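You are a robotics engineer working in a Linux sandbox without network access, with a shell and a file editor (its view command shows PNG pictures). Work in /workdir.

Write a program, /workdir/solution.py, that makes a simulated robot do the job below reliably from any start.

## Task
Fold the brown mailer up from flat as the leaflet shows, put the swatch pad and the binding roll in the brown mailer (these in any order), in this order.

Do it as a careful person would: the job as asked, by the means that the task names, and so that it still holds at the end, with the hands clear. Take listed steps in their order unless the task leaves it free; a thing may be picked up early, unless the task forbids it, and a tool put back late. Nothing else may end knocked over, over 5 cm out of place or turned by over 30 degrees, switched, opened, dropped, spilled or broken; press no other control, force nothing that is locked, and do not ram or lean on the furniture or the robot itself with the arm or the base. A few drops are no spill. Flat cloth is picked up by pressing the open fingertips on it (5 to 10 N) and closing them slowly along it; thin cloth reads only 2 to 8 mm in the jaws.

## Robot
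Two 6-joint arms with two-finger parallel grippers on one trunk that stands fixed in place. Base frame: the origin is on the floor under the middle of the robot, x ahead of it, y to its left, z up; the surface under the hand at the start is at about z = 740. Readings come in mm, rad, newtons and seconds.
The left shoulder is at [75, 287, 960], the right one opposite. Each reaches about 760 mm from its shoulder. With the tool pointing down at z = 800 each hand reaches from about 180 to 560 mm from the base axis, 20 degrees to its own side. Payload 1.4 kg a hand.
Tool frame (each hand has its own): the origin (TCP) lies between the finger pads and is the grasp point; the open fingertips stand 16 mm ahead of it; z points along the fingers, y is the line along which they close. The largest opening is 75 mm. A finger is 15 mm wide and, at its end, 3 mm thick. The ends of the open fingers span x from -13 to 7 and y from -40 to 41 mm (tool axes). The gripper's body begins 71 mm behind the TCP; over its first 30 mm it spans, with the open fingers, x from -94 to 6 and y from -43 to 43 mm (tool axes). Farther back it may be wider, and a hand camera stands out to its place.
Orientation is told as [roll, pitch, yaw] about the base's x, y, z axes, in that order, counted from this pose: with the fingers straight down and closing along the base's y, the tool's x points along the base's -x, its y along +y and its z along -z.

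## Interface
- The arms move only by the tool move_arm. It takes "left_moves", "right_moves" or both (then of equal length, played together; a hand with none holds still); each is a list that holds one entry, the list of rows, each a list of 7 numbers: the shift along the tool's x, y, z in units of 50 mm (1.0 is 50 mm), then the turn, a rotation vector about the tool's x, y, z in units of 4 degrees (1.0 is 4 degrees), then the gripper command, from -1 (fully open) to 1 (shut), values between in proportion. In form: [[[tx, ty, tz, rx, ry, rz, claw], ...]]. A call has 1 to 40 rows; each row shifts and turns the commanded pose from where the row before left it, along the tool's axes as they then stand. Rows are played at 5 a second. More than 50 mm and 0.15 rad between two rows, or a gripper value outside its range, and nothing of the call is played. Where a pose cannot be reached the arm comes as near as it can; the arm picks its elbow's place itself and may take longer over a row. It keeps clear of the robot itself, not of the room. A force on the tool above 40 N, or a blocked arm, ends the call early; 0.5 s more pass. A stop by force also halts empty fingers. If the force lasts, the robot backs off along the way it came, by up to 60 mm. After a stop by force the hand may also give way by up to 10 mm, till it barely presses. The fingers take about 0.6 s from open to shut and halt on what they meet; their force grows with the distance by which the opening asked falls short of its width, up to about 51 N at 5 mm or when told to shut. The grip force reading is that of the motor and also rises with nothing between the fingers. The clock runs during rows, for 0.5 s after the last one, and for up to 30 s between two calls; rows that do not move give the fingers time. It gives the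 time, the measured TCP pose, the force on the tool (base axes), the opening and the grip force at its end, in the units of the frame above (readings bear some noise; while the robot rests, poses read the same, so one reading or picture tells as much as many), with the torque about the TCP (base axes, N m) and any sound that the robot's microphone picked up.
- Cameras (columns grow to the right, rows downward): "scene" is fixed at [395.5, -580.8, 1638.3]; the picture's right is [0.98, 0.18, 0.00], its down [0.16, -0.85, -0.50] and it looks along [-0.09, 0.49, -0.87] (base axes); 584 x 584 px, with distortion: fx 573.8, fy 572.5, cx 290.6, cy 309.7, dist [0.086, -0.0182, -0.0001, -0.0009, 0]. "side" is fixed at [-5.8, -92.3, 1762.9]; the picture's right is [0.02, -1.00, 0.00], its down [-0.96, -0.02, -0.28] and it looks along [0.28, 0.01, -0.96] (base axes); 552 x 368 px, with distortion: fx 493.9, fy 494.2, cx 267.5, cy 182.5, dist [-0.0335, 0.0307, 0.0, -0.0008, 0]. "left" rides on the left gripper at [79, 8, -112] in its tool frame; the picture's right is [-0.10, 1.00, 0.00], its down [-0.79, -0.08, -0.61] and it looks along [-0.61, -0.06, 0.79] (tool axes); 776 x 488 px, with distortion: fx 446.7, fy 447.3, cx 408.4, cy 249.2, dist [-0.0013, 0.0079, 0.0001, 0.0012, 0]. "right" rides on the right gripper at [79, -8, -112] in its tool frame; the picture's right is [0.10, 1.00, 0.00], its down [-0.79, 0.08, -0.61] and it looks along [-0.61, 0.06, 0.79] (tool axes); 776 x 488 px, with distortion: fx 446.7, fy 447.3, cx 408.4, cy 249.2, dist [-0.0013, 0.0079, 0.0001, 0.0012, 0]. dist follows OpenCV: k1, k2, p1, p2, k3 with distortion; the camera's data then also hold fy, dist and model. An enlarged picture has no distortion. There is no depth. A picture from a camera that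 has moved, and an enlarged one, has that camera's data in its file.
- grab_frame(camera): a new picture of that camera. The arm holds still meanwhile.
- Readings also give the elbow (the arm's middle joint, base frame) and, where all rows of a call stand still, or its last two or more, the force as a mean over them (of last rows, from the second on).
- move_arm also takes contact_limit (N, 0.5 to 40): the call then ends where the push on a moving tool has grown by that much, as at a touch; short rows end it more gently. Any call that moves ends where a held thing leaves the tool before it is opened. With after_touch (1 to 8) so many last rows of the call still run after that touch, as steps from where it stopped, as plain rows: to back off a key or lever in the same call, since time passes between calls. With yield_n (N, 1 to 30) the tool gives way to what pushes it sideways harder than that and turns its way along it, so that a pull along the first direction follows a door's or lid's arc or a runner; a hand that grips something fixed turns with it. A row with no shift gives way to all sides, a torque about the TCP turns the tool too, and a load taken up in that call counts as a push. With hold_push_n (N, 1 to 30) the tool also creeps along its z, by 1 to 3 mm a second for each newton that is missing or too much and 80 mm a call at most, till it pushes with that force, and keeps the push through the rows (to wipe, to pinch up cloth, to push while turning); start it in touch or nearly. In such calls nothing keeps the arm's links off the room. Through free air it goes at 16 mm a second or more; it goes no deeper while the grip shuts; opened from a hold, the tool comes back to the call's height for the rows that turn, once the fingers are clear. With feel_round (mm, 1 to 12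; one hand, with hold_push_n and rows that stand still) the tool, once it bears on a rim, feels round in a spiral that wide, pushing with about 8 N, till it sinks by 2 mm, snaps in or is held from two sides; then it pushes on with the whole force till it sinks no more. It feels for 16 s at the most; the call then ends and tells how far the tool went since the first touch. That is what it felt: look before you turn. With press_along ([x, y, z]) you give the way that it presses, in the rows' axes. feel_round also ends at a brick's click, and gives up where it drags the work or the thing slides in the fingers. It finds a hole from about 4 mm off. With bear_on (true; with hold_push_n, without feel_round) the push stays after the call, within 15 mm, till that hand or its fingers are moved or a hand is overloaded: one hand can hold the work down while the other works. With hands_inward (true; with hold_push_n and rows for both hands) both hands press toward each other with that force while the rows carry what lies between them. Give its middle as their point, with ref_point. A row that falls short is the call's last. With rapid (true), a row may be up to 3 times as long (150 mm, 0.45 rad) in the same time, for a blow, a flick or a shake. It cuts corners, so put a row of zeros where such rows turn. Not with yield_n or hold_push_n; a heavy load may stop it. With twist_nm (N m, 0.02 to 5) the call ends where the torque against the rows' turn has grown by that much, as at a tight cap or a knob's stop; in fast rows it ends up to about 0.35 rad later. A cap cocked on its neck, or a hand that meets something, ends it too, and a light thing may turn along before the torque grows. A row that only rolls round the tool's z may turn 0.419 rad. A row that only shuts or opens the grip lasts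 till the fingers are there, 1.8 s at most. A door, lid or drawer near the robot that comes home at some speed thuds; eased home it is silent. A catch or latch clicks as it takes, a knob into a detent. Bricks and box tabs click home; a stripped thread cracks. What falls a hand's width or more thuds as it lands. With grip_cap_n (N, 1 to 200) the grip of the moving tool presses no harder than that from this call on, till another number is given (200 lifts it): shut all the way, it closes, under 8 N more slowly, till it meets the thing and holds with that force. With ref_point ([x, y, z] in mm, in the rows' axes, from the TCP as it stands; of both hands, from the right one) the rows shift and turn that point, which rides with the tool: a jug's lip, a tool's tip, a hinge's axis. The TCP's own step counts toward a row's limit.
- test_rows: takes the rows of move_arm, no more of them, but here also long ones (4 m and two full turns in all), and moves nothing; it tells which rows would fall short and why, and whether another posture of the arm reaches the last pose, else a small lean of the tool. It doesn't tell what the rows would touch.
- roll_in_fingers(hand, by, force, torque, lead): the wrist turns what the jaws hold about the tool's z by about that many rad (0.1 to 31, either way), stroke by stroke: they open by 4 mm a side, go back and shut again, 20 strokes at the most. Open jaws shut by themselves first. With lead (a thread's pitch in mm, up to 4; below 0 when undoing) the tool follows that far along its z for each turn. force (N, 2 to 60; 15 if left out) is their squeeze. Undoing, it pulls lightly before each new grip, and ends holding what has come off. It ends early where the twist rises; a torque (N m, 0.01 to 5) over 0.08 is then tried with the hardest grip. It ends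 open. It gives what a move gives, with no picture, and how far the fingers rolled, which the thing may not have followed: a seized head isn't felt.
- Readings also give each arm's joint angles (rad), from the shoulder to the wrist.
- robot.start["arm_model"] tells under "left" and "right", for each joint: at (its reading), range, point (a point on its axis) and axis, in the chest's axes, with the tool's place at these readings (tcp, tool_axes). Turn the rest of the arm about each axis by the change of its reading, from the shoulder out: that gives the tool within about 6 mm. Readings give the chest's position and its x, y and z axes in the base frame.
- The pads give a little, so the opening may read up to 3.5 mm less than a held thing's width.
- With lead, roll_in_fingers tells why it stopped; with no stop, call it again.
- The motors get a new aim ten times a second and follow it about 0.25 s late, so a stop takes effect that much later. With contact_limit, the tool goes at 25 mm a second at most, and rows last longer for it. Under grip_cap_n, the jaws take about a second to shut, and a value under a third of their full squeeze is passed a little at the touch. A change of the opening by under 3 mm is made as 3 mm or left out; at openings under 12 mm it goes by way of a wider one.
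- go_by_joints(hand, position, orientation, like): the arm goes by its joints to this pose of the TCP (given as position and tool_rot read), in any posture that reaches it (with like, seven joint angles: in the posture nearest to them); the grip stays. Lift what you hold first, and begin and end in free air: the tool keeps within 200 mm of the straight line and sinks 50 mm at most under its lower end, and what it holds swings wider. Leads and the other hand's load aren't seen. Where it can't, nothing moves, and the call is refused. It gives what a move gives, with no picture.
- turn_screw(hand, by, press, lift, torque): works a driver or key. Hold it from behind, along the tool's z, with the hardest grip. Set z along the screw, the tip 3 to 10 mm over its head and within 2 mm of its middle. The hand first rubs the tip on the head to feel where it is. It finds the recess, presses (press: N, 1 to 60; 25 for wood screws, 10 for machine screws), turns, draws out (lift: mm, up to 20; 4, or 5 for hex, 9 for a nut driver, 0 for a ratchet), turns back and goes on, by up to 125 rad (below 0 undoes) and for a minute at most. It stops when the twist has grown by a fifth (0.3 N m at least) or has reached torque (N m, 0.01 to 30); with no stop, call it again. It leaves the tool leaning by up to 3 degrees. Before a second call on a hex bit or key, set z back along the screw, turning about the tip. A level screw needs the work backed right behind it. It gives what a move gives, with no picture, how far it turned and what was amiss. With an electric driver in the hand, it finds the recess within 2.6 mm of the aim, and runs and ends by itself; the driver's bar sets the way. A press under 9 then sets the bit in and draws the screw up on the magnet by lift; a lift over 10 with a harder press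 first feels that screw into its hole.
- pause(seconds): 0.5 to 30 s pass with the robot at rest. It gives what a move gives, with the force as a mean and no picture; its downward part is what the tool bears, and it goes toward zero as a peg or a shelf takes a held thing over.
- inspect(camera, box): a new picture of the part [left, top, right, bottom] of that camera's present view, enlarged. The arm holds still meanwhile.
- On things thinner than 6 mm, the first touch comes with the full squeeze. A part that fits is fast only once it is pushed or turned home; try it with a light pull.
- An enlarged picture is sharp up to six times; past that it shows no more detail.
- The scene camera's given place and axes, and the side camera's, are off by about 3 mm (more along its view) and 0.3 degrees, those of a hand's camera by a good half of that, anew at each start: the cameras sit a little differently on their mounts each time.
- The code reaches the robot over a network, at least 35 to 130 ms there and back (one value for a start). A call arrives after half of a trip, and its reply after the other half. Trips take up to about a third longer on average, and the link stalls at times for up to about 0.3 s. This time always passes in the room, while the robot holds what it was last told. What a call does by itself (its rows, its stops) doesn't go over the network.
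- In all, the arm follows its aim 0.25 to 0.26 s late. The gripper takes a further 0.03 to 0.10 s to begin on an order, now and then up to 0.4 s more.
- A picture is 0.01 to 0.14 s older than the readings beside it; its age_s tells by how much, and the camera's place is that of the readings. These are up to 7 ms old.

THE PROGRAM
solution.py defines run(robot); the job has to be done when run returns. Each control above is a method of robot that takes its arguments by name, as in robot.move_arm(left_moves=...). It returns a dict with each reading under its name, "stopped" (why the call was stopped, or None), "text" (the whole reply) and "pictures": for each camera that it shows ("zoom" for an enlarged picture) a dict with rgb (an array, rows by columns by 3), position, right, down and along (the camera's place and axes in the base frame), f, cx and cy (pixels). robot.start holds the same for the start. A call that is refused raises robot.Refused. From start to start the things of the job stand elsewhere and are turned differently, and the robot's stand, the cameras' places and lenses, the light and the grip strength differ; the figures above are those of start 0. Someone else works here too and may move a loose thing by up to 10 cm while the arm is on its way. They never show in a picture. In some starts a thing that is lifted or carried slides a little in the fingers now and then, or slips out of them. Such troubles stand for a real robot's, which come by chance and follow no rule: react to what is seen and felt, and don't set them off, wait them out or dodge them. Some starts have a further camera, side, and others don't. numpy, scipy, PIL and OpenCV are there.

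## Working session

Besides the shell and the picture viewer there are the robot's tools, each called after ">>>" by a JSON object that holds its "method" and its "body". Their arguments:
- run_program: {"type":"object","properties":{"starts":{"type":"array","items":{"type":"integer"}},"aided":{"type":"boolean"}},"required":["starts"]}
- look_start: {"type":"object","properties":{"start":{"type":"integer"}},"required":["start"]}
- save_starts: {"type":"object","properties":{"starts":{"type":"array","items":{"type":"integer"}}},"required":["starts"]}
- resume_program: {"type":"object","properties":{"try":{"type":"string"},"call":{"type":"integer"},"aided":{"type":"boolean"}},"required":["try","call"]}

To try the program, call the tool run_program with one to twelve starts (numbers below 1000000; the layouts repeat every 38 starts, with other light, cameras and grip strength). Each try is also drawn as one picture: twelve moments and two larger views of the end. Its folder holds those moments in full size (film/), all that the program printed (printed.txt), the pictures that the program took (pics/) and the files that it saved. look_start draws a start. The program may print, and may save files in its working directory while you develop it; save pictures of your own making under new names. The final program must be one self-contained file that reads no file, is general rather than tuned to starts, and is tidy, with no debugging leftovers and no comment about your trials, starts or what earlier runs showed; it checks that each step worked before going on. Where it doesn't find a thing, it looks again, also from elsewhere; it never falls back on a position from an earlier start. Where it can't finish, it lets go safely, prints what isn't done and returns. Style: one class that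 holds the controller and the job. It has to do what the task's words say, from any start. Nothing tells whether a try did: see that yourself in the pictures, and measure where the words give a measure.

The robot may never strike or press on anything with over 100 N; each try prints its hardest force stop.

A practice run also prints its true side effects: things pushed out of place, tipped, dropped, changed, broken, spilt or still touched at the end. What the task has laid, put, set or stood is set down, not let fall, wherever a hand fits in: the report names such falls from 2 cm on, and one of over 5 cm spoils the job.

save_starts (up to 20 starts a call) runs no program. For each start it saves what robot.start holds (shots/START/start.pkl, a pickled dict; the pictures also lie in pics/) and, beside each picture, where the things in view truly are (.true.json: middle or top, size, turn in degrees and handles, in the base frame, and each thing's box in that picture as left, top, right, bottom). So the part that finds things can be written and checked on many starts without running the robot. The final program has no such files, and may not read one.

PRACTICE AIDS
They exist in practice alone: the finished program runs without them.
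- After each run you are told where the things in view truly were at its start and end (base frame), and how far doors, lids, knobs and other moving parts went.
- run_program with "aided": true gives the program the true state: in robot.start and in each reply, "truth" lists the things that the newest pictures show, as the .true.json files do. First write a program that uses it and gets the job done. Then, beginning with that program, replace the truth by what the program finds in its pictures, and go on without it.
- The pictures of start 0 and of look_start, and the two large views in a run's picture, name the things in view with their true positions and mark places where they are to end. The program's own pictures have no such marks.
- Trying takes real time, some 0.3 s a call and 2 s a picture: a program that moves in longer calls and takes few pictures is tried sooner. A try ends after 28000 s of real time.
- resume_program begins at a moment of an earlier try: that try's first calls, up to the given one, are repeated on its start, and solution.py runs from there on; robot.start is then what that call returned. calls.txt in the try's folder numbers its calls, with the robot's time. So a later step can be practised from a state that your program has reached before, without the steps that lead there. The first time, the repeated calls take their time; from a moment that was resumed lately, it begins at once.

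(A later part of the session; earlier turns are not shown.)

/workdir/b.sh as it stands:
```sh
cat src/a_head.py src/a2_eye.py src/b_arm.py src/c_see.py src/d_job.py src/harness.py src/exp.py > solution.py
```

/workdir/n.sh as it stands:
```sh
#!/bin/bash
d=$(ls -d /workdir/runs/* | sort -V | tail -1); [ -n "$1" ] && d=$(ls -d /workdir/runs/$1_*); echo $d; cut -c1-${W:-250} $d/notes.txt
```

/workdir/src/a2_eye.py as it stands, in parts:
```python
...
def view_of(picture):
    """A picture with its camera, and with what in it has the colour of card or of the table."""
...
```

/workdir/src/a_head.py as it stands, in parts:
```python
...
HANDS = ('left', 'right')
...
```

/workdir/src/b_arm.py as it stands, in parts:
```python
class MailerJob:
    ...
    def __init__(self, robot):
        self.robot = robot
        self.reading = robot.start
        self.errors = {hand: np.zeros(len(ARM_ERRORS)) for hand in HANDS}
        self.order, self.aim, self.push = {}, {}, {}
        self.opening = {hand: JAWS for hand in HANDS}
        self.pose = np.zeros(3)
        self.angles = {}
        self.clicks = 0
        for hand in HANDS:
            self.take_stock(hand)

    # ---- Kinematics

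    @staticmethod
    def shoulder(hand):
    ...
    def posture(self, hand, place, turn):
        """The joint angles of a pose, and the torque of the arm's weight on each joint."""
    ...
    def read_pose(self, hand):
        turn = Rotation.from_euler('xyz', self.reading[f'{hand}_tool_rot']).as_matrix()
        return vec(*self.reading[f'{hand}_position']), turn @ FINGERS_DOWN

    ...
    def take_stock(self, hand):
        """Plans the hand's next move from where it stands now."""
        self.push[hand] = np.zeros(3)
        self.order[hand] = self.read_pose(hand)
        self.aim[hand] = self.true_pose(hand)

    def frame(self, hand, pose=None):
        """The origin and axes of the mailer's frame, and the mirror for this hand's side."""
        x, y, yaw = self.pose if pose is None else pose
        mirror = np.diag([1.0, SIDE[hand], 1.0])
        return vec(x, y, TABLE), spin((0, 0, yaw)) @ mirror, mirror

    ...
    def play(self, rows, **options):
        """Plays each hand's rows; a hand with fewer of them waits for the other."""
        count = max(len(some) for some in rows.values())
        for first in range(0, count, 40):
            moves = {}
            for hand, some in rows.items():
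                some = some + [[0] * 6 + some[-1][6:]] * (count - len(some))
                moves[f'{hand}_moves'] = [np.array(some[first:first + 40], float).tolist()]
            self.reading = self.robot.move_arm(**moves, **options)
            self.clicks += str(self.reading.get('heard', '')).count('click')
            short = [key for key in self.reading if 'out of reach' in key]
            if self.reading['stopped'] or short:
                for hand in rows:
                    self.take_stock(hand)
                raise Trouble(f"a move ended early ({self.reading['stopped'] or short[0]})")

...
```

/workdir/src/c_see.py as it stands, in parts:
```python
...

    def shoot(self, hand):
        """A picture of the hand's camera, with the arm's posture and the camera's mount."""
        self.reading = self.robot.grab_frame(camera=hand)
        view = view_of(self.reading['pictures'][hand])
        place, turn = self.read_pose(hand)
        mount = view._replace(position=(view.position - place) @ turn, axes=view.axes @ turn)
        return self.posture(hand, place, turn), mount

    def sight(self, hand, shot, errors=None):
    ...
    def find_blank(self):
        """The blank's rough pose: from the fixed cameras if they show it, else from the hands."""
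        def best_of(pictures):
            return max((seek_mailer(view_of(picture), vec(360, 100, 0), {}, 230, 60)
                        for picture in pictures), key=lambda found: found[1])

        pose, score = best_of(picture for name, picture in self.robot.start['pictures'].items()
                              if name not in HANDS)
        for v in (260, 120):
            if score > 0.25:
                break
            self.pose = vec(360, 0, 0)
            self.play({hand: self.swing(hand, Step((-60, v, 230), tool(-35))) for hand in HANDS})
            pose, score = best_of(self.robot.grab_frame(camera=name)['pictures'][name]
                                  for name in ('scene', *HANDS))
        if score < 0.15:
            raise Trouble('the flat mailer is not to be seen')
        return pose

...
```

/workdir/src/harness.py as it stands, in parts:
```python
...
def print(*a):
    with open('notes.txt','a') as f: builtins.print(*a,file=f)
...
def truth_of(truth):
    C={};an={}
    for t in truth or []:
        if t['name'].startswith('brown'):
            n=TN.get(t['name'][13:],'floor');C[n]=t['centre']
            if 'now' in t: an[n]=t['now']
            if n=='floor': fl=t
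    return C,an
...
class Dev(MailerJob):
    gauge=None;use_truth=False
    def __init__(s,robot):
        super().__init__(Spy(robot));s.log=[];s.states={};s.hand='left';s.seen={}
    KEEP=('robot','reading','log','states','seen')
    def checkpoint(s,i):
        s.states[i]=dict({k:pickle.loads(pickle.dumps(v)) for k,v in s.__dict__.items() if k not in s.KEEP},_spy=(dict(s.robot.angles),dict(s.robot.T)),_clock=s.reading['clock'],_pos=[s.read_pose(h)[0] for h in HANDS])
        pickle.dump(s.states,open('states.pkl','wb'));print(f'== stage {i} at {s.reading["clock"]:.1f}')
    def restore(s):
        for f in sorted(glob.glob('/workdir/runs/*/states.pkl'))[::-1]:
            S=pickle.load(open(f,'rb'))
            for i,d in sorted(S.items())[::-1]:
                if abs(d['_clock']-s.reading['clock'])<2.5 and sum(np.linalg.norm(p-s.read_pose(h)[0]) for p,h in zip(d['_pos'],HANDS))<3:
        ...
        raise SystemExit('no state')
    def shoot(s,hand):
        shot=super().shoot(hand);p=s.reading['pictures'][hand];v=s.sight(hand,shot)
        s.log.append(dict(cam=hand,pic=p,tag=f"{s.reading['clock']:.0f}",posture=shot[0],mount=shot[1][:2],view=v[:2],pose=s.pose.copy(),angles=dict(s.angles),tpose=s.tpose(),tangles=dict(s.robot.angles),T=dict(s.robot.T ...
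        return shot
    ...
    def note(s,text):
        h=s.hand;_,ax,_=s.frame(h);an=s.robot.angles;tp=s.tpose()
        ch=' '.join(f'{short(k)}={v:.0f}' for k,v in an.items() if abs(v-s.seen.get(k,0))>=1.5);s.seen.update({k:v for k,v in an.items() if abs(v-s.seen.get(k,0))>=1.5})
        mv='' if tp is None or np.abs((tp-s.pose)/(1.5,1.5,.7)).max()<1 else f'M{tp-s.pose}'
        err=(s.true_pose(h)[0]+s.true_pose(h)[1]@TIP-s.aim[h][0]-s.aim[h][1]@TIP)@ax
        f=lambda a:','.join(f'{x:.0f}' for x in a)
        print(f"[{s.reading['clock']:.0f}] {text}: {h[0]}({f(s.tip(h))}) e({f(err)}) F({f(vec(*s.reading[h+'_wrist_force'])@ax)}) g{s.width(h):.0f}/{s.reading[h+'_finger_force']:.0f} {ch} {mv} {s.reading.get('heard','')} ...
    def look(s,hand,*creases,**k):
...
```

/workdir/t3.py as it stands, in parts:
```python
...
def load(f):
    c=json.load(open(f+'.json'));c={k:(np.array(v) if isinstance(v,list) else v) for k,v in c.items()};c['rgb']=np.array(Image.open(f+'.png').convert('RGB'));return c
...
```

```bash
cd /workdir; cat dry.py; python3 -c "
import pickle,numpy as np
np.set_printoptions(precision=0,suppress=True)
L=pickle.load(open('layouts.pkl','rb'))
for k,v in L.items(): print(k,{a:(None if b is None else [round(x) for x in b]) for a,b in v.items()})
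"
```

```text
import sys,pickle,inspect
src=''.join(open('src/'+f).read() for f in('a_head.py','a2_eye.py','b_arm.py','c_see.py','d_job.py'));exec(src)
import geo
np.set_printoptions(precision=0,suppress=True,linewidth=200)
SHORT={'front':'F','back':'B','lid':'lid','tuck':'tk'}
for s in HANDS:
    for n,k in(('outer','O'),('top','T'),('inner','I'),('front ear','fe'),('back ear','be'),('wing','w')): SHORT[f'{s} {n}']=s[0].upper()+k
class Fake:
    def __init__(s,start):
        s.start=start;s.P={h:(vec(*start[h+'_position']),Rotation.from_euler('xyz',start[h+'_tool_rot']).as_matrix()@FINGERS_DOWN) for h in HANDS};s.g={h:75 for h in HANDS};s.t=0
    def rep(s):
        r={'stopped':None,'clock':s.t,'text':''}
        for h in HANDS: r.update({h+'_position':s.P[h][0],h+'_tool_rot':Rotation.from_matrix(s.P[h][1]@FINGERS_DOWN).as_euler('xyz'),h+'_grip_width':s.g[h],h+'_finger_force':10,h+'_wrist_force':(0,0,0)})
        return r
    def move_arm(s,**k):
        for h in HANDS:
            for r in k.get(h+'_moves',[[]])[0]:
                assert np.linalg.norm(r[:3])<=1 and np.linalg.norm(r[3:6])*4<=8.59
                p,R=s.P[h];s.P[h]=p+R@r[:3]*50,R@spin(vec(*r[3:6])*4);s.g[h]=(1-r[6])*37.5
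        s.t+=.7+.2*max(len(v[0]) for n,v in k.items() if 'moves' in n);return s.rep()
    def pause(s,seconds): s.t+=seconds;return s.rep()
class Dry(MailerJob):
    def __init__(s,k,pose):
        super().__init__(Fake(pickle.load(open(f'shots/{k}/start.pkl','rb'))));s.pose=vec(*pose);s.rec=[];s.free=False
    def true_pose(s,h): return s.aim[h] if h in s.aim else super().true_pose(h)
    def look(s,hand,*a,**k):
        s.rec[-1]['look']=hand
        return True
    def swing(s,h,st):
        s.free=True;r=super().swing(h,st);s.free=False;return r
    def row(s,h,*a):
        r=super().row(h,*a);fn=[f.function for f in inspect.stack(0) if f.function not in('row','swing','straight','move','travel','<listcomp>','<dictcomp>','<lambda>','<module>')][:2] or ['-']
        s.rec.append(dict(h=h,P={x:s.aim[x] for x in HANDS},g=dict(s.opening),an=dict(s.angles),free=s.free,fn=fn[0]+'<'+fn[-1],pose=s.pose.copy()));return r
def spheres(j,h,P,g):
    q,m=j.inverse(h,*P);_,_,pts,ax=j.forward(h,q);S=geo.spheres_c(g);J4,el=pts[3],pts[2]
    return np.vstack([P[0]+S[:,:3]@P[1].T,pts[4]+25*ax[4],J4,(2*J4+el)/3,(J4+2*el)/3,el]),np.r_[S[:,3],geo.ARM_R],m
def check(j,tray=None,verbose=True,lim=dict(ik=12,slab=15,hands=15,card=12,board=20,tray=10,wall=20)):
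    worst={}
    for r in j.rec:
        h=r['h'];C,rr,m=spheres(j,h,r['P'][h],r['g'][h]);o='left' if h=='right' else 'right';C2,r2,_=spheres(j,o,r['P'][o],r['g'][o])
        box=lambda lo,hi:(np.linalg.norm(np.maximum(np.maximum(vec(*lo)-C,C-vec(*hi)),0),axis=1)-rr).min()
        v=dict(ik=m,slab=box((-200,-360,830),(130,360,890)),hands=(np.linalg.norm(C[:,None]-C2,axis=2)-rr[:,None]-r2).min())
        if r['free']:
            L=(C-(r['pose'][0],r['pose'][1],740))@spin((0,0,r['pose'][2]));t,_=geo.tree({SHORT[k]:a for k,a in r['an'].items()});v['card']=min((t.query(L)[0]-rr).min(),(L[:,2]-rr).min())
        if tray is not None:
            d=np.stack([((tray[0]+195+.5*(C[:,2]-740))-C[:,0])*.894,C[:,1]-tray[1]-340,C[:,2]-1010],1);v['board']=(np.where((d>0).any(1),np.linalg.norm(np.maximum(d,0),axis=1),d.max(1))-rr).min()
            v['tray']=box((tray[0]-140,tray[1]-135,740),(tray[0]+140,tray[1]+135,795));v['wall']=(tray[0]+411-C[:,0]-rr).min()
        for k,x in v.items():
            if x<lim[k]: key=(r['fn'],h[0],k);worst[key]=min(worst.get(key,(99,'')),(x,str(((r['P'][h][0]+16*r['P'][h][1][:,2]-(r['pose'][0],r['pose'][1],740))@spin((0,0,r['pose'][2]))).round().astype(int).tolist()).replace(' ','')+'FM'[not r['free']]))
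    return worst
if __name__=='__main__':
    for pose in eval(sys.argv[1]):
        j=Dry(30,pose)
        try:
            for h in HANDS: j.travel(h,j.within_reach(h,Step((20,170,190),tool(-75,0,10))))
            j.rec=[]
            for st in j.stages()[1:]: st()
        except Trouble as e: print(e,j.rec[-1]['fn'])
        print(pose,round(j.robot.t),'; '.join(f'{a} {b} {c} {v[0]:.0f} {v[1]}' for (a,b,c),v in check(j).items()))
0 {'M': [264, 113, -7], 'pad': [365, -191, 107], 'roll': [259, -192, -101], 'tray': [289, -385, -90]}
1 {'M': [464, 191, 23], 'pad': [602, -92, 32], 'roll': [468, -134, 87], 'tray': [489, -335, -90]}
2 {'M': [390, 191, -22], 'pad': [408, -158, 127], 'roll': [303, -205, 27], 'tray': [389, -385, -90]}
3 {'M': [420, 154, 12], 'pad': [478, -136, 47], 'roll': [319, -153, -172], 'tray': [439, -335, -90]}
4 {'M': [436, 159, 5], 'pad': [369, -126, 169], 'roll': [261, -79, 38], 'tray': [389, -335, -90]}
5 {'M': [385, 141, 4], 'pad': [573, -130, -44], 'roll': [434, -136, 24], 'tray': None}
6 {'M': [307, 126, 6], 'pad': [514, -92, 66], 'roll': [327, -151, 13], 'tray': [389, -335, -90]}
7 {'M': [434, 243, 45], 'pad': [412, -35, -41], 'roll': [292, -22, -62], 'tray': [389, -235, -90]}
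8 {'M': [382, 163, -20], 'pad': [409, -99, -134], 'roll': [238, -174, 121], 'tray': None}
9 {'M': [453, 128, 35], 'pad': [482, -185, -57], 'roll': [350, -105, 140], 'tray': [389, -385, -90]}
10 {'M': [393, 134, -6], 'pad': [577, -110, -12], 'roll': [474, -136, 145], 'tray': None}
11 {'M': [285, 270, -3], 'pad': [414, 10, 32], 'roll': [278, -19, -172], 'tray': [339, -235, -90]}
12 {'M': [407, 208, -9], 'pad': [334, -90, -18], 'roll': [503, -10, -69], 'tray': [389, -285, -90]}
13 {'M': [398, 75, -13], 'pad': [533, -195, 109], 'roll': [318, -220, 91], 'tray': None}
14 {'M': [280, 227, 10], 'pad': [390, -61, 25], 'roll': [257, -72, 16], 'tray': None}
15 {'M': [401, 201, -27], 'pad': [448, -61, 120], 'roll': [345, -84, 53], 'tray': [389, -335, -90]}
16 {'M': [325, 179, -7], 'pad': [448, -40, 0], 'roll': [338, -111, -30], 'tray': [389, -285, -90]}
17 {'M': [307, 242, -8], 'pad': [428, 17, 171], 'roll': [340, -98, -48], 'tray': [389, -285, -90]}
18 {'M': [275, 106, -2], 'pad': [390, -148, -125], 'roll': [200, -192, -61], 'tray': None}
19 {'M': [344, 91, 23], 'pad': [493, -185, 88], 'roll': [295, -209, -1], 'tray': [389, -385, -90]}
20 {'M': [426, 260, 20], 'pad': [574, -34, 54], 'roll': [428, -23, -144], 'tray': [489, -235, -90]}
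21 {'M': [375, 282, 25], 'pad': [553, -21, -98], 'roll': [444, -37, -51], 'tray': [439, -235, -90]}
22 {'M': [412, 184, 6], 'pad': [564, -143, 28], 'roll': [433, -139, -16], 'tray': [489, -335, -90]}
23 {'M': [436, 136, -20], 'pad': [355, -170, -24], 'roll': [480, -109, 150], 'tray': [389, -385, -90]}
24 {'M': [385, 244, -18], 'pad': [462, -73, -173], 'roll': [313, -58, -50], 'tray': [439, -285, -90]}
25 {'M': [410, 125, 12], 'pad': [557, -105, 164], 'roll': [386, -208, 56], 'tray': None}
26 {'M': [389, 250, -12], 'pad': [423, -47, -12], 'roll': [305, -24, -82], 'tray': [339, -285, -90]}
27 {'M': [285, 271, 21], 'pad': [368, -37, -30], 'roll': [224, 48, 157], 'tray': None}
28 {'M': [342, 189, 25], 'pad': [400, -65, 21], 'roll': [240, -64, -55], 'tray': [289, -335, -90]}
29 {'M': [265, 85, -13], 'pad': [379, -179, 152], 'roll': [239, -208, 40], 'tray': None}
30 {'M': [376, 54, 16], 'pad': [343, -251, 157], 'roll': [516, -200, 172], 'tray': [389, -435, -90]}
31 {'M': [422, -22, 20], 'pad': [375, -246, -159], 'roll': [254, -223, 75], 'tray': [389, -435, -90]}
32 {'M': [431, 223, 8], 'pad': [384, -93, -40], 'roll': [534, -68, 36], 'tray': [439, -285, -90]}
33 {'M': [336, 229, 26], 'pad': [467, -79, -155], 'roll': [314, -44, -115], 'tray': [389, -285, -90]}
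34 {'M': [424, 209, 36], 'pad': [333, -49, -80], 'roll': [424, -36, 5], 'tray': [439, -335, -90]}
35 {'M': [397, 164, -20], 'pad': [499, -118, -173], 'roll': [378, -111, 120], 'tray': [389, -335, -90]}
36 {'M': [214, 140, 11], 'pad': [375, -80, -64], 'roll': [256, -136, -138], 'tray': [289, -385, -90]}
37 {'M': [415, 170, 19], 'pad': [465, -104, 13], 'roll': [300, -123, -154], 'tray': [339, -335, -90]}
```

```bash
cd /workdir; sh b.sh; python3 -c "import ast;ast.parse(open('solution.py').read())"; cat src/exp.py
```

```text
LAST=2
def setup(j): j.use_truth=True
```

>>> {"method": "run_program", "body": {"starts": [25], "aided": true}}

```text
start 25: the program crashed; ended at 0 s after 0 calls; force stops 0; side effects: none; picture: runs/059_start25/film.png
truly, at the start (base frame, mm): brown mailer middle [410.0, 125.0, 741.0], turned -78.0 degrees; swatch pad middle [557.0, -105.0, 752.0], turned 164.0 degrees; brown mailer inside top [414.0, 126.0, 743.0], turned -78.0 degrees; binding roll middle [386.0, -208.0, 756.0], turned 56.0 degrees; brown mailer left outer wall middle [382.0, 254.0, 741.0], turned to 0.0 degrees (shut 90.0, open 0.0); brown mailer left wall top middle [375.0, 286.0, 741.0], turned to 0.0 degrees (shut 90.0, open 0.0); brown mailer left front ear middle [293.0, 231.0, 741.0], turned to 0.0 degrees (shut 90.0, open 0.0); brown mailer left back ear middle [472.0, 270.0, 741.0], turned to 0.0 degrees (shut 90.0, open 0.0); brown mailer left inner wall middle [368.0, 317.0, 741.0], turned to 0.0 degrees (shut 90.0, open 0.0); brown mailer front wall middle [320.0, 105.0, 741.0], turned to 0.0 degrees (shut 90.0, open 0.0); brown mailer right inner wall middle [452.0, -67.0, 741.0], turned to 0.0 degrees (shut 90.0, open 0.0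); brown mailer back wall middle [501.0, 145.0, 741.0], turned to 0.0 degrees (shut 90.0, open 0.0); brown mailer right front ear middle [348.0, -20.0, 741.0], turned to -0.0 degrees (shut 90.0, open 0.0); brown mailer right wall top middle [445.0, -36.0, 741.0], turned to 0.0 degrees (shut 90.0, open 0.0); brown mailer right outer wall middle [439.0, -5.0, 741.0], turned to 0.0 degrees (shut 90.0, open 0.0); brown mailer left lid wing middle [568.0, 276.0, 741.0], turned to 0.0 degrees (shut 90.0, open 0.0)
truly, at the end (base frame, mm): brown mailer middle [410.0, 125.0, 741.0], turned -78.0 degrees; swatch pad middle [557.0, -105.0, 752.0], turned 164.0 degrees; brown mailer inside top [414.0, 126.0, 743.0], turned -78.0 degrees; binding roll middle [386.0, -208.0, 756.0], turned 56.0 degrees; brown mailer left outer wall middle [382.0, 254.0, 741.0], turned to 0.0 degrees (shut 90.0, open 0.0); brown mailer left wall top middle [375.0, 286.0, 741.0], turned to 0.0 degrees (shut 90.0, open 0.0); brown mailer left front ear middle [293.0, 231.0, 741.0], turned to 0.0 degrees (shut 90.0, open 0.0); brown mailer left back ear middle [472.0, 270.0, 741.0], turned to 0.0 degrees (shut 90.0, open 0.0); brown mailer left inner wall middle [368.0, 317.0, 741.0], turned to 0.0 degrees (shut 90.0, open 0.0); brown mailer front wall middle [320.0, 105.0, 741.0], turned to 0.0 degrees (shut 90.0, open 0.0); brown mailer right inner wall middle [452.0, -67.0, 741.0], turned to 0.0 degrees (shut 90.0, open 0.0); brown mailer back wall middle [501.0, 145.0, 741.0], turned to 0.0 degrees (shut 90.0, open 0.0); brown mailer right front ear middle [348.0, -20.0, 741.0], turned to -0.0 degrees (shut 90.0, open 0.0); brown mailer right wall top middle [445.0, -36.0, 741.0], turned to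 0.0 degrees (shut 90.0, open 0.0); brown mailer right outer wall middle [439.0, -5.0, 741.0], turned to 0.0 degrees (shut 90.0, open 0.0); brown mailer left lid wing middle [568.0, 276.0, 741.0], turned to 0.0 degrees (shut 90.0, open 0.0)
truly, parts that move: brown mailer left outer wall turns from 90 (shut) to 0 (open) degrees: 0 at the start, 0 to 0 on the way, 0 at the end; brown mailer left wall top turns from 90 (shut) to 0 (open) degrees: 0 at the start, 0 to 0 on the way, 0 at the end; brown mailer left front ear turns from 90 (shut) to 0 (open) degrees: 0 at the start, 0 to 0 on the way, 0 at the end; brown mailer left back ear turns from 90 (shut) to 0 (open) degrees: 0 at the start, 0 to 0 on the way, 0 at the end; brown mailer left inner wall turns from 90 (shut) to 0 (open) degrees: 0 at the start, 0 to 0 on the way, 0 at the end; brown mailer front wall turns from 90 (shut) to 0 (open) degrees: 0 at the start, 0 to 0 on the way, 0 at the end; brown mailer right inner wall turns from 90 (shut) to 0 (open) degrees: 0 at the start, 0 to 0 on the way, 0 at the end; brown mailer back wall turns from 90 (shut) to 0 (open) degrees: 0 at the start, 0 to 0 on the way, 0 at the end
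Traceback (most recent call last):
  File "solution.py", line 952, in run
    j=Dev(robot);first=j.restore() if robot.start['clock']>0 else 0
  File "solution.py", line 913, in __init__
    super().__init__(Spy(robot));s.log=[];s.states={};s.hand='left';s.seen={}
                     ~~~^^^^^^^
  File "solution.py", line 897, in __init__
    def __init__(s,robot): s.r=robot;s.start=robot.start;s.angles={};s.C={};s.T={};s.feed(robot.start)
                                                                                   ~~~~~~^^^^^^^^^^^^^
  File "solution.py", line 900, in feed
    s.C,an=truth_of(r['truth']);s.angles.update(an);s.T.update({t['name']:t for t in r['truth']})
           ~~~~~~~~^^^^^^^^^^^^
  File "solution.py", line 892, in truth_of
    n=TN.get(t['name'][13:],'floor');C[n]=t['centre']
                                          ~^^^^^^^^^^
KeyError: 'centre'
```

```bash
cd /workdir; cat shots/25/pics/000_scene.true.json 2>/dev/null | head -60 || ls shots/25 shots/25/pics; grep -n "centre\|middle\|'now'" dev.py lib.py | head -20
```

```text
{"time_s": 0.0, "things": [{"name": "brown mailer", "centre": [410.0, 125.0, 741.0], "size": [206.0, 128.0, 3.0], "yaw": -78.0, "tilt": 0, "foot_top_z": [740.0, 743.0], "box": [253, 341, 324, 413]}, {"name": "swatch pad", "centre": [557.0, -105.0, 752.0], "size": [93.0, 53.0, 25.0], "yaw": 164.0, "tilt": 0, "foot_top_z": [740.0, 765.0], "box": [215, 283, 262, 308]}, {"name": "brown mailer inside", "top": [414.0, 126.0, 743.0], "size": [162.0, 101.0], "yaw": -78.0}, {"name": "binding roll", "centre": [386.0, -208.0, 756.0], "size": [54.0, 54.0, 32.0], "yaw": 56.0, "tilt": 0, "foot_top_z": [740.0, 772.0], "box": [307, 269, 331, 289]}, {"name": "brown mailer left outer wall", "centre": [382.0, 254.0, 741.0], "moves": "turns",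 "axis": [0.98, 0.21, 0.0], "pivot": [388.0, 226.0, 741.0], "now": 0.0, "shut_open": [90.0, 0.0], "box": [257, 409, 329, 436]}, {"name": "brown mailer left wall top", "centre": [375.0, 286.0, 741.0], "moves": "turns", "axis": [0.98, 0.21, 0.0], "pivot": [376.0, 282.0, 741.0], "now": 0.0, "shut_open": [90.0, 0.0], "box": [260, 431, 326, 437]}, {"name": "brown mailer left front ear", "centre": [293.0, 231.0, 741.0], "handles": [[292.0, 254.0, 741.0]], "moves": "turns", "axis": [0.98, 0.21, 0.0], "pivot": [297.0, 202.0, 741.0], "now": 0.0, "shut_open": [90.0, 0.0], "box": [326, 407, 354, 431]}, {"name": "brown mailer left back ear", "centre": [472.0, 270.0, 741.0], "handles": [[463.0, 292.0, 741.0]], "moves": "turns", "axis": [0.98, 0.21, 0.0], "pivot": [480.0, 242.0, 741.0], "now": 0.0, "shut_open": [90.0, 0.0], "box": [228, 412, 257, 436]}, {"name": "brown mailer left inner wall", "centre": [368.0, 317.0, 741.0], "handles": [[364.0, 337.0, 741.0]], "moves": "turns", "axis": [0.98, 0.21, 0.0], "pivot": [374.0, 289.0, 741.0], "now": 0.0, "shut_open": [90.0, 0.0], "box": [260, 434, 328, 462]}, {"name": "brown mailer front wall", "centre": [320.0, 105.0, 741.0], "moves": "turns", "axis": [-0.21, 0.98, 0.0], "pivot": [348.0, 111.0, 741.0], "now": 0.0, "shut_open": [90.0, 0.0], "box": [314, 340, 354, 409]}, {"name": "brown mailer right inner wall", "centre": [452.0, -67.0, 741.0], "handles": [[457.0, -88.0, 741.0]], "moves": "turns", "axis": [-0.98, -0.21, 0.0], "pivot": [446.0, -39.0, 741.0], "now": 0.0, "shut_open": [90.0, 0.0], "box": [254, 306, 310, 324]}, {"name": "brown mailer back wall", "centre": [501.0, 145.0, 741.0], "moves": "turns", "axis": [0.21, -0.98, 0.0], "pivot": [473.0, 139.0, 741.0], "now": 0.0, "shut_open": [90.0, 0.0], "box": [226, 344, 258, 414]}, {"name":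 "brown mailer right front ear", "centre": [348.0, -20.0, 741.0], "handles": [[357.0, -42.0, 741.0]], "moves": "turns", "axis": [-0.98, -0.21, 0.0], "pivot": [340.0, 7.0, 741.0], "now": -0.0, "shut_open": [90.0, 0.0], "box": [313, 323, 340, 342]}, {"name": "brown mailer right wall top", "centre": [445.0, -36.0, 741.0], "moves": "turns", "axis": [-0.98, -0.21, 0.0], "pivot": [445.0, -33.0, 741.0], "now": 0.0, "shut_open": [90.0, 0.0], "box": [254, 321, 311, 327]}, {"name": "brown mailer right outer wall", "centre": [439.0, -5.0, 741.0], "moves": "turns", "axis": [-0.98, -0.21, 0.0], "pivot": [432.0, 24.0, 741.0], "now": 0.0, "shut_open": [90.0, 0.0], "box": [253, 323, 315, 343]}, {"name": "brown mailer left lid wing", "centre": [568.0, 276.0, 741.0], "handles": [[577.0, 298.0, 741.0]], "moves": "turns", "axis": [0.98, 0.21, 0.0], "pivot": [569.0, 254.0, 741.0], "now": 0.0, "shut_open": [90.0, 0.0], "box": [165, 410, 225, 432]}]}dev.py:20:    def ang(s,n): return s.T['brown mailer '+n]['now']
lib.py:66:        t=s.T['brown mailer'];return np.array([t['centre'][0],t['centre'][1],740.]),Rz(t['yaw']+90)
lib.py:71:            if t['name']=='brown mailer': o.insert(0,f"M{t['centre']} y{t['yaw']} t{t['tilt']}".replace('.0',''))
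lib.py:72:            elif 'now' in t: o.append(SH.get(t['name'],t['name'])+'=%g'%(0 if abs(t['now'])<.35 else round(t['now'],1)))
```

```bash
cd /workdir; sed -i "s/if t\['name'\].startswith('brown'):/if t['name'].startswith('brown') and 'centre' in t:/" src/harness.py; sh b.sh
```

```text
(no output)
```

>>> {"method": "run_program", "body": {"starts": [25], "aided": true}}

```text
start 25: the program ran to its end; ended at 6 s after 2 calls; force stops 0; side effects: none; picture: runs/060_start25/film.png
truly, at the start (base frame, mm): brown mailer middle [410.0, 125.0, 741.0], turned -78.0 degrees; swatch pad middle [557.0, -105.0, 752.0], turned 164.0 degrees; brown mailer inside top [414.0, 126.0, 743.0], turned -78.0 degrees; binding roll middle [386.0, -208.0, 756.0], turned 56.0 degrees; brown mailer left outer wall middle [382.0, 254.0, 741.0], turned to 0.0 degrees (shut 90.0, open 0.0); brown mailer left wall top middle [375.0, 286.0, 741.0], turned to 0.0 degrees (shut 90.0, open 0.0); brown mailer left front ear middle [293.0, 231.0, 741.0], turned to 0.0 degrees (shut 90.0, open 0.0); brown mailer left back ear middle [472.0, 270.0, 741.0], turned to 0.0 degrees (shut 90.0, open 0.0); brown mailer left inner wall middle [368.0, 317.0, 741.0], turned to 0.0 degrees (shut 90.0, open 0.0); brown mailer front wall middle [320.0, 105.0, 741.0], turned to 0.0 degrees (shut 90.0, open 0.0); brown mailer right inner wall middle [452.0, -67.0, 741.0], turned to 0.0 degrees (shut 90.0, open 0.0); brown mailer back wall middle [501.0, 145.0, 741.0], turned to 0.0 degrees (shut 90.0, open 0.0); brown mailer right front ear middle [348.0, -20.0, 741.0], turned to -0.0 degrees (shut 90.0, open 0.0); brown mailer right wall top middle [445.0, -36.0, 741.0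], turned to 0.0 degrees (shut 90.0, open 0.0); brown mailer right outer wall middle [439.0, -5.0, 741.0], turned to 0.0 degrees (shut 90.0, open 0.0); brown mailer left lid wing middle [568.0, 276.0, 741.0], turned to 0.0 degrees (shut 90.0, open 0.0)
truly, at the end (base frame, mm): brown mailer middle [410.0, 125.0, 741.0], turned -78.0 degrees; swatch pad middle [557.0, -105.0, 752.0], turned 164.0 degrees; brown mailer inside top [414.0, 126.0, 743.0], turned -78.0 degrees; binding roll middle [386.0, -208.0, 756.0], turned 56.0 degrees; brown mailer left outer wall middle [382.0, 254.0, 741.0], turned to 0.0 degrees (shut 90.0, open 0.0); brown mailer left wall top middle [375.0, 286.0, 741.0], turned to 0.0 degrees (shut 90.0, open 0.0); brown mailer left front ear middle [293.0, 231.0, 741.0], turned to 0.0 degrees (shut 90.0, open 0.0); brown mailer left inner wall middle [368.0, 317.0, 741.0], turned to 0.0 degrees (shut 90.0, open 0.0); brown mailer left back ear middle [472.0, 270.0, 741.0], turned to 0.0 degrees (shut 90.0, open 0.0); brown mailer right inner wall middle [452.0, -67.0, 741.0], turned to 0.0 degrees (shut 90.0, open 0.0); brown mailer front wall middle [320.0, 105.0, 741.0], turned to 0.0 degrees (shut 90.0, open 0.0); brown mailer right front ear middle [348.0, -20.0, 741.0], turned to -0.0 degrees (shut 90.0, open 0.0); brown mailer right wall top middle [445.0, -36.0, 741.0], turned to 0.0 degrees (shut 90.0, open 0.0); brown mailer back wall middle [501.0, 145.0, 741.0], turned to 0.0 degrees (shut 90.0, open 0.0); brown mailer right outer wall middle [439.0, -5.0, 741.0], turned to 0.0 degrees (shut 90.0, open 0.0); brown mailer left lid wing middle [568.0, 276.0, 741.0], turned to 0.0 degrees (shut 90.0, open 0.0)
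truly, parts that move: brown mailer left outer wall turns from 90 (shut) to 0 (open) degrees: 0 at the start, 0 to 0 on the way, 0 at the end; brown mailer left wall top turns from 90 (shut) to 0 (open) degrees: 0 at the start, 0 to 0 on the way, 0 at the end; brown mailer left front ear turns from 90 (shut) to 0 (open) degrees: 0 at the start, 0 to 0 on the way, 0 at the end; brown mailer left back ear turns from 90 (shut) to 0 (open) degrees: 0 at the start, 0 to 0 on the way, 0 at the end; brown mailer left inner wall turns from 90 (shut) to 0 (open) degrees: 0 at the start, 0 to 0 on the way, 0 at the end; brown mailer front wall turns from 90 (shut) to 0 (open) degrees: 0 at the start, 0 to 0 on the way, 0 at the end; brown mailer right inner wall turns from 90 (shut) to 0 (open) degrees: 0 at the start, 0 to 0 on the way, 0 at the end; brown mailer back wall turns from 90 (shut) to 0 (open) degrees: 0 at the start, 0 to 0 on the way, 0 at the end
```

```bash
cd /workdir; W=200 ./n.sh
```

```text
/workdir/runs/060_start25
== stage 0 at 0.0
rocess_time();r=super().survey();tp=s.robot.pose()
                            ~~~~~~~~~~~~~~^^
  File "solution.py", line 598, in survey
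    shots += [(hand, self.shoot(hand)) for hand in steps]
                     ~~~~~~~~~~^^^^^^
  File "solution.py", line 927, in shoot
    shot=super().shoot(hand);p=s.reading['pictures'][hand];v=s.sight(hand,shot)
  File "solution.py", line 544, in shoot
    place, turn = self.read_pose(hand)
                  ~~~~~~~~~~~~~~^^^^^^
  File "solution.py", line 427, in read_pose
    turn = Rotation.from_euler('xyz', self.reading[f'{hand}_tool_rot']).as_matrix()
                                      ~~~~~~~~~~~~^^^^^^^^^^^^^^^^^^^^
KeyError: 'left_tool_rot'
```

```bash
cd /workdir; grep -n "grab_frame\|heard\|out of reach" *.py | grep -v "^solution" | cut -c1-260 | head; cat runs/060*/pics/*left*.json | head -c 900; echo; python3 -c "
import pickle
s=pickle.load(open('shots/25/start.pkl','rb'));print(list(s));print(s['pictures']['left'].keys())"; grep -l "click" runs/*/notes.txt runs/*/printed.txt 2>/dev/null | tail -3
```

```text
lib.py:106:            sh=[k for k in r if 'out of reach' in k]
lib.py:117:        r=s.r.grab_frame(camera=cam) if box is None else s.r.inspect(camera=cam,box=[int(b) for b in box])
{"position": [305.2, 216.8, 1063.4], "right": [0.099, 0.995, 0.0033], "down": [0.7844, -0.0801, 0.6152], "along": [0.6124, -0.0584, -0.7884], "f": 446.7, "cx": 408.4, "cy": 249.2, "fy": 447.3, "dist": [-0.0013, 0.0079, 0.0001, 0.0012, 0], "model": "radial", "age_s": 0.04}{"position": [294.4, 246.3, 1069.9], "right": [-0.1095, 0.9939, -0.0141], "down": [0.8766, 0.1033, 0.47], "along": [0.4685, 0.0391, -0.8826], "f": 446.7, "cx": 408.4, "cy": 249.2, "fy": 447.3, "dist": [-0.0013, 0.0079, 0.0001, 0.0012, 0], "model": "radial", "age_s": 0.031}
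['stopped', 'text', 'clock', 'left_position', 'left_tool_rot', 'left_wrist_force', 'left_moment', 'left_grip_width', 'left_finger_force', 'left_joint angles', 'left_elbow', 'right_position', 'right_tool_rot', 'right_wrist_force', 'right_moment', 'right_grip_width', 'right_finger_force', 'right_joint angles', 'right_elbow', 'chest position', 'chest axes', 'pictures', 'arm_model']
dict_keys(['position', 'right', 'down', 'along', 'f', 'cx', 'cy', 'fy', 'dist', 'model', 'age_s', 'rgb'])
runs/055_start30/notes.txt
```

```bash
cd /workdir; sed -n 95,125p lib.py | cut -c1-240; grep -h "click" runs/055_start30/notes.txt | cut -c1-300 | head -3; cat caldata.py | cut -c1-220 | head -30
```

```text
                L=[]
                for x in rows[i:i+40]:
                    p,R,g=x[h]
                    L.append([float(c) for c in np.r_[s.R[h].T@(p-s.p[h])/50,np.degrees(logR(s.R[h].T@R))/4,np.clip(1-2*g/75,-1,1)]])
                    s.p[h],s.R[h],s.g[h]=p,R,g
                a[h+'_moves']=[L]
            r=s.upd(s.r.move_arm(**a,**kw))
            if r['stopped']:
                print('STOPPED',r['stopped'])
                for h in hands: s.p[h],s.R[h]=s.pos(h),s.rot(h)
                break
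            sh=[k for k in r if 'out of reach' in k]
            if sh:
                print('SHORT',sh[0][:5],r[sh[0]]);r['stopped']='short'
                for h in hands: s.p[h],s.R[h]=s.pos(h),s.rot(h)
                break
        return r
    def rep(s,tag,hands=('left','right')):
        o=f"[{s.last['clock']:.0f}] {tag}: "
        for h in hands: o+=f"{h[0]} p{s.pos(h)} e{s.pos(h)-s.p[h]} r{np.degrees(logR(s.rot(h)@s.R[h].T))} F{s.F(h)} g{s.last[h+'_grip_width']} | "
        print(o+s.angles())
    def pic(s,cam,box=None):
        r=s.r.grab_frame(camera=cam) if box is None else s.r.inspect(camera=cam,box=[int(b) for b in box])
        s.upd(r)
        p=r['pictures'][cam if box is None else 'zoom']
        s.log.append(dict(cam=cam,pic=p,last={k:v for k,v in s.last.items() if k not in('pictures','text')},truth=r.get('truth')))
        return p
    def zoom(s,cam,pt,size=300):
        c=s.r.start['pictures'].get(cam) or s.cams[cam]
        u=proj(c,np.array([pt]))[0];d=(pt-c['position'])@c['along'];hw=size/2*c['f']/d
        H,W=c['rgb'].shape[:2];hh=hw*H/W
    ['heard: click, click']
CAL={30: {'o': [375.84, 54.01, 740.0], 'M': [[0.9604786697556423, -0.27835359696693623, 0.0], [0.27835359696693623, 0.9604786697556423, 0.0], [0.0, 0.0, 0.9999999999999999]], 'models': {'left': {'at': [0.76358, 0.28693, 
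```

```bash
cd /workdir; python3 - <<'E'
import re
p='src/c_see.py';s=open(p).read()
s=s.replace('''        """A picture of the hand's camera, with the arm's posture and the camera's mount."""
        self.reading = self.robot.grab_frame(camera=hand)
        view = view_of(self.reading['pictures'][hand])
        place, turn = self.read_pose(hand)
        mount = view._replace(position=(view.position - place) @ turn, axes=view.axes @ turn)
        return self.posture(hand, place, turn), mount
''','''        """The arm's posture, and a picture of the hand's camera placed in the tool's frame."""
        view = view_of(self.picture(hand))
        position, axes = self.mount[hand]
        turn = view.axes.T @ axes
        return (self.posture(hand, view.position - turn @ position, turn),
                view._replace(position=position, axes=axes))
''')
s=s.replace('''    def shoot(self, hand):''','''    def picture(self, camera):
        return self.robot.grab_frame(camera=camera)['pictures'][camera]

    def shoot(self, hand):''')
s=s.replace('''best_of(self.robot.grab_frame(camera=name)['pictures'][name]
                                  for name in ('scene', *HANDS))''','''best_of(map(self.picture, ('scene', *HANDS)))''')
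open(p,'w').write(s)
p='src/b_arm.py';s=open(p).read()
s=s.replace('''        self.order, self.aim, self.push = {}, {}, {}''','''        self.order, self.aim, self.push, self.mount = {}, {}, {}, {}''')
s=s.replace('''            self.take_stock(hand)

    # ---- Kinematics''','''            self.take_stock(hand)
            view, (place, turn) = view_of(robot.start['pictures'][hand]), self.read_pose(hand)
            self.mount[hand] = (view.position - place) @ turn, view.axes @ turn

    # ---- Kinematics''')
s=s.replace("str(self.reading.get('heard', '')).count('click')","self.reading['text'].count('click')")
open(p,'w').write(s)
p='src/harness.py';s=open(p).read()
s=s.replace("shot=super().shoot(hand);p=s.reading['pictures'][hand];","shot=super().shoot(hand);p=s.lastpic;")
s=s.replace("    def shoot(s,hand):","    def picture(s,c):\n        s.lastpic=super().picture(c);return s.lastpic\n    def shoot(s,hand):")
s=s.replace("KEEP=('robot',","KEEP=('lastpic','robot',")
s=s.replace("{s.reading.get('heard','')}","{'CLICK'*s.reading['text'].count('click')}")
open(p,'w').write(s)
E
sh b.sh
```

```text
(no output)
```

>>> {"method": "run_program", "body": {"starts": [25], "aided": true}}

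```text
start 25: the program ran to its end; ended at 7 s after 3 calls; force stops 0; side effects: none; picture: runs/061_start25/film.png
truly, at the start (base frame, mm): brown mailer middle [410.0, 125.0, 741.0], turned -78.0 degrees; swatch pad middle [557.0, -105.0, 752.0], turned 164.0 degrees; brown mailer inside top [414.0, 126.0, 743.0], turned -78.0 degrees; binding roll middle [386.0, -208.0, 756.0], turned 56.0 degrees; brown mailer left outer wall middle [382.0, 254.0, 741.0], turned to 0.0 degrees (shut 90.0, open 0.0); brown mailer left wall top middle [375.0, 286.0, 741.0], turned to 0.0 degrees (shut 90.0, open 0.0); brown mailer left front ear middle [293.0, 231.0, 741.0], turned to 0.0 degrees (shut 90.0, open 0.0); brown mailer left back ear middle [472.0, 270.0, 741.0], turned to 0.0 degrees (shut 90.0, open 0.0); brown mailer left inner wall middle [368.0, 317.0, 741.0], turned to 0.0 degrees (shut 90.0, open 0.0); brown mailer front wall middle [320.0, 105.0, 741.0], turned to 0.0 degrees (shut 90.0, open 0.0); brown mailer right inner wall middle [452.0, -67.0, 741.0], turned to 0.0 degrees (shut 90.0, open 0.0); brown mailer back wall middle [501.0, 145.0, 741.0], turned to 0.0 degrees (shut 90.0, open 0.0); brown mailer right front ear middle [348.0, -20.0, 741.0], turned to -0.0 degrees (shut 90.0, open 0.0); brown mailer right wall top middle [445.0, -36.0, 741.0], turned to 0.0 degrees (shut 90.0, open 0.0); brown mailer right outer wall middle [439.0, -5.0, 741.0], turned to 0.0 degrees (shut 90.0, open 0.0); brown mailer left lid wing middle [568.0, 276.0, 741.0], turned to 0.0 degrees (shut 90.0, open 0.0)
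truly, at the end (base frame, mm): brown mailer middle [410.0, 125.0, 741.0], turned -78.0 degrees; swatch pad middle [557.0, -105.0, 752.0], turned 164.0 degrees; brown mailer inside top [414.0, 126.0, 743.0], turned -78.0 degrees; binding roll middle [386.0, -208.0, 756.0], turned 56.0 degrees; brown mailer left outer wall middle [382.0, 254.0, 741.0], turned to 0.0 degrees (shut 90.0, open 0.0); brown mailer right inner wall middle [452.0, -67.0, 741.0], turned to 0.0 degrees (shut 90.0, open 0.0); brown mailer right wall top middle [445.0, -36.0, 741.0], turned to 0.0 degrees (shut 90.0, open 0.0); brown mailer left wall top middle [375.0, 286.0, 741.0], turned to 0.0 degrees (shut 90.0, open 0.0); brown mailer right outer wall middle [439.0, -5.0, 741.0], turned to 0.0 degrees (shut 90.0, open 0.0); brown mailer left front ear middle [293.0, 231.0, 741.0], turned to 0.0 degrees (shut 90.0, open 0.0); brown mailer left inner wall middle [368.0, 317.0, 741.0], turned to 0.0 degrees (shut 90.0, open 0.0); brown mailer right front ear middle [348.0, -20.0, 741.0], turned to -0.0 degrees (shut 90.0, open 0.0); brown mailer left back ear middle [472.0, 270.0, 741.0], turned to 0.0 degrees (shut 90.0, open 0.0); brown mailer front wall middle [320.0, 105.0, 741.0], turned to 0.0 degrees (shut 90.0, open 0.0); brown mailer right back ear middle [527.0, 19.0, 741.0], turned to 0.0 degrees (shut 90.0, open 0.0); brown mailer back wall middle [501.0, 145.0, 741.0], turned to 0.0 degrees (shut 90.0, open 0.0)
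truly, parts that move: brown mailer left outer wall turns from 90 (shut) to 0 (open) degrees: 0 at the start, 0 to 0 on the way, 0 at the end; brown mailer left wall top turns from 90 (shut) to 0 (open) degrees: 0 at the start, 0 to 0 on the way, 0 at the end; brown mailer left front ear turns from 90 (shut) to 0 (open) degrees: 0 at the start, 0 to 0 on the way, 0 at the end; brown mailer left back ear turns from 90 (shut) to 0 (open) degrees: 0 at the start, 0 to 0 on the way, 0 at the end; brown mailer left inner wall turns from 90 (shut) to 0 (open) degrees: 0 at the start, 0 to 0 on the way, 0 at the end; brown mailer front wall turns from 90 (shut) to 0 (open) degrees: 0 at the start, 0 to 0 on the way, 0 at the end; brown mailer right inner wall turns from 90 (shut) to 0 (open) degrees: 0 at the start, 0 to 0 on the way, 0 at the end; brown mailer back wall turns from 90 (shut) to 0 (open) degrees: 0 at the start, 0 to 0 on the way, 0 at the end
```

```bash
cd /workdir; W=200 ./n.sh
```

```text
/workdir/runs/061_start25
== stage 0 at 0.0
();r=super().survey();tp=s.robot.pose()
                            ~~~~~~~~~~~~~~^^
  File "solution.py", line 601, in survey
    self.play({hand: self.swing(hand, step) for hand, step in steps.items()})
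    ~~~~~~~~~^^^^^^^^^^^^^^^^^^^^^^^^^^^^^^^^^^^^^^^^^^^^^^^^^^^^^^^^^^^^^^^^
  File "solution.py", line 940, in play
    s.hand=list(rows)[0];super().play(rows,**k)
                         ~~~~~~~~~~~~^^^^^^^^^^
  File "solution.py", line 516, in play
    raise Trouble(f"a move ended early ({self.reading['stopped'] or short[0]})")
<run_path>.Trouble: a move ended early (stopped in row 5 (left hand): the arm was blocked (arm near the other arm); the commanded pose is now the measured one)
```

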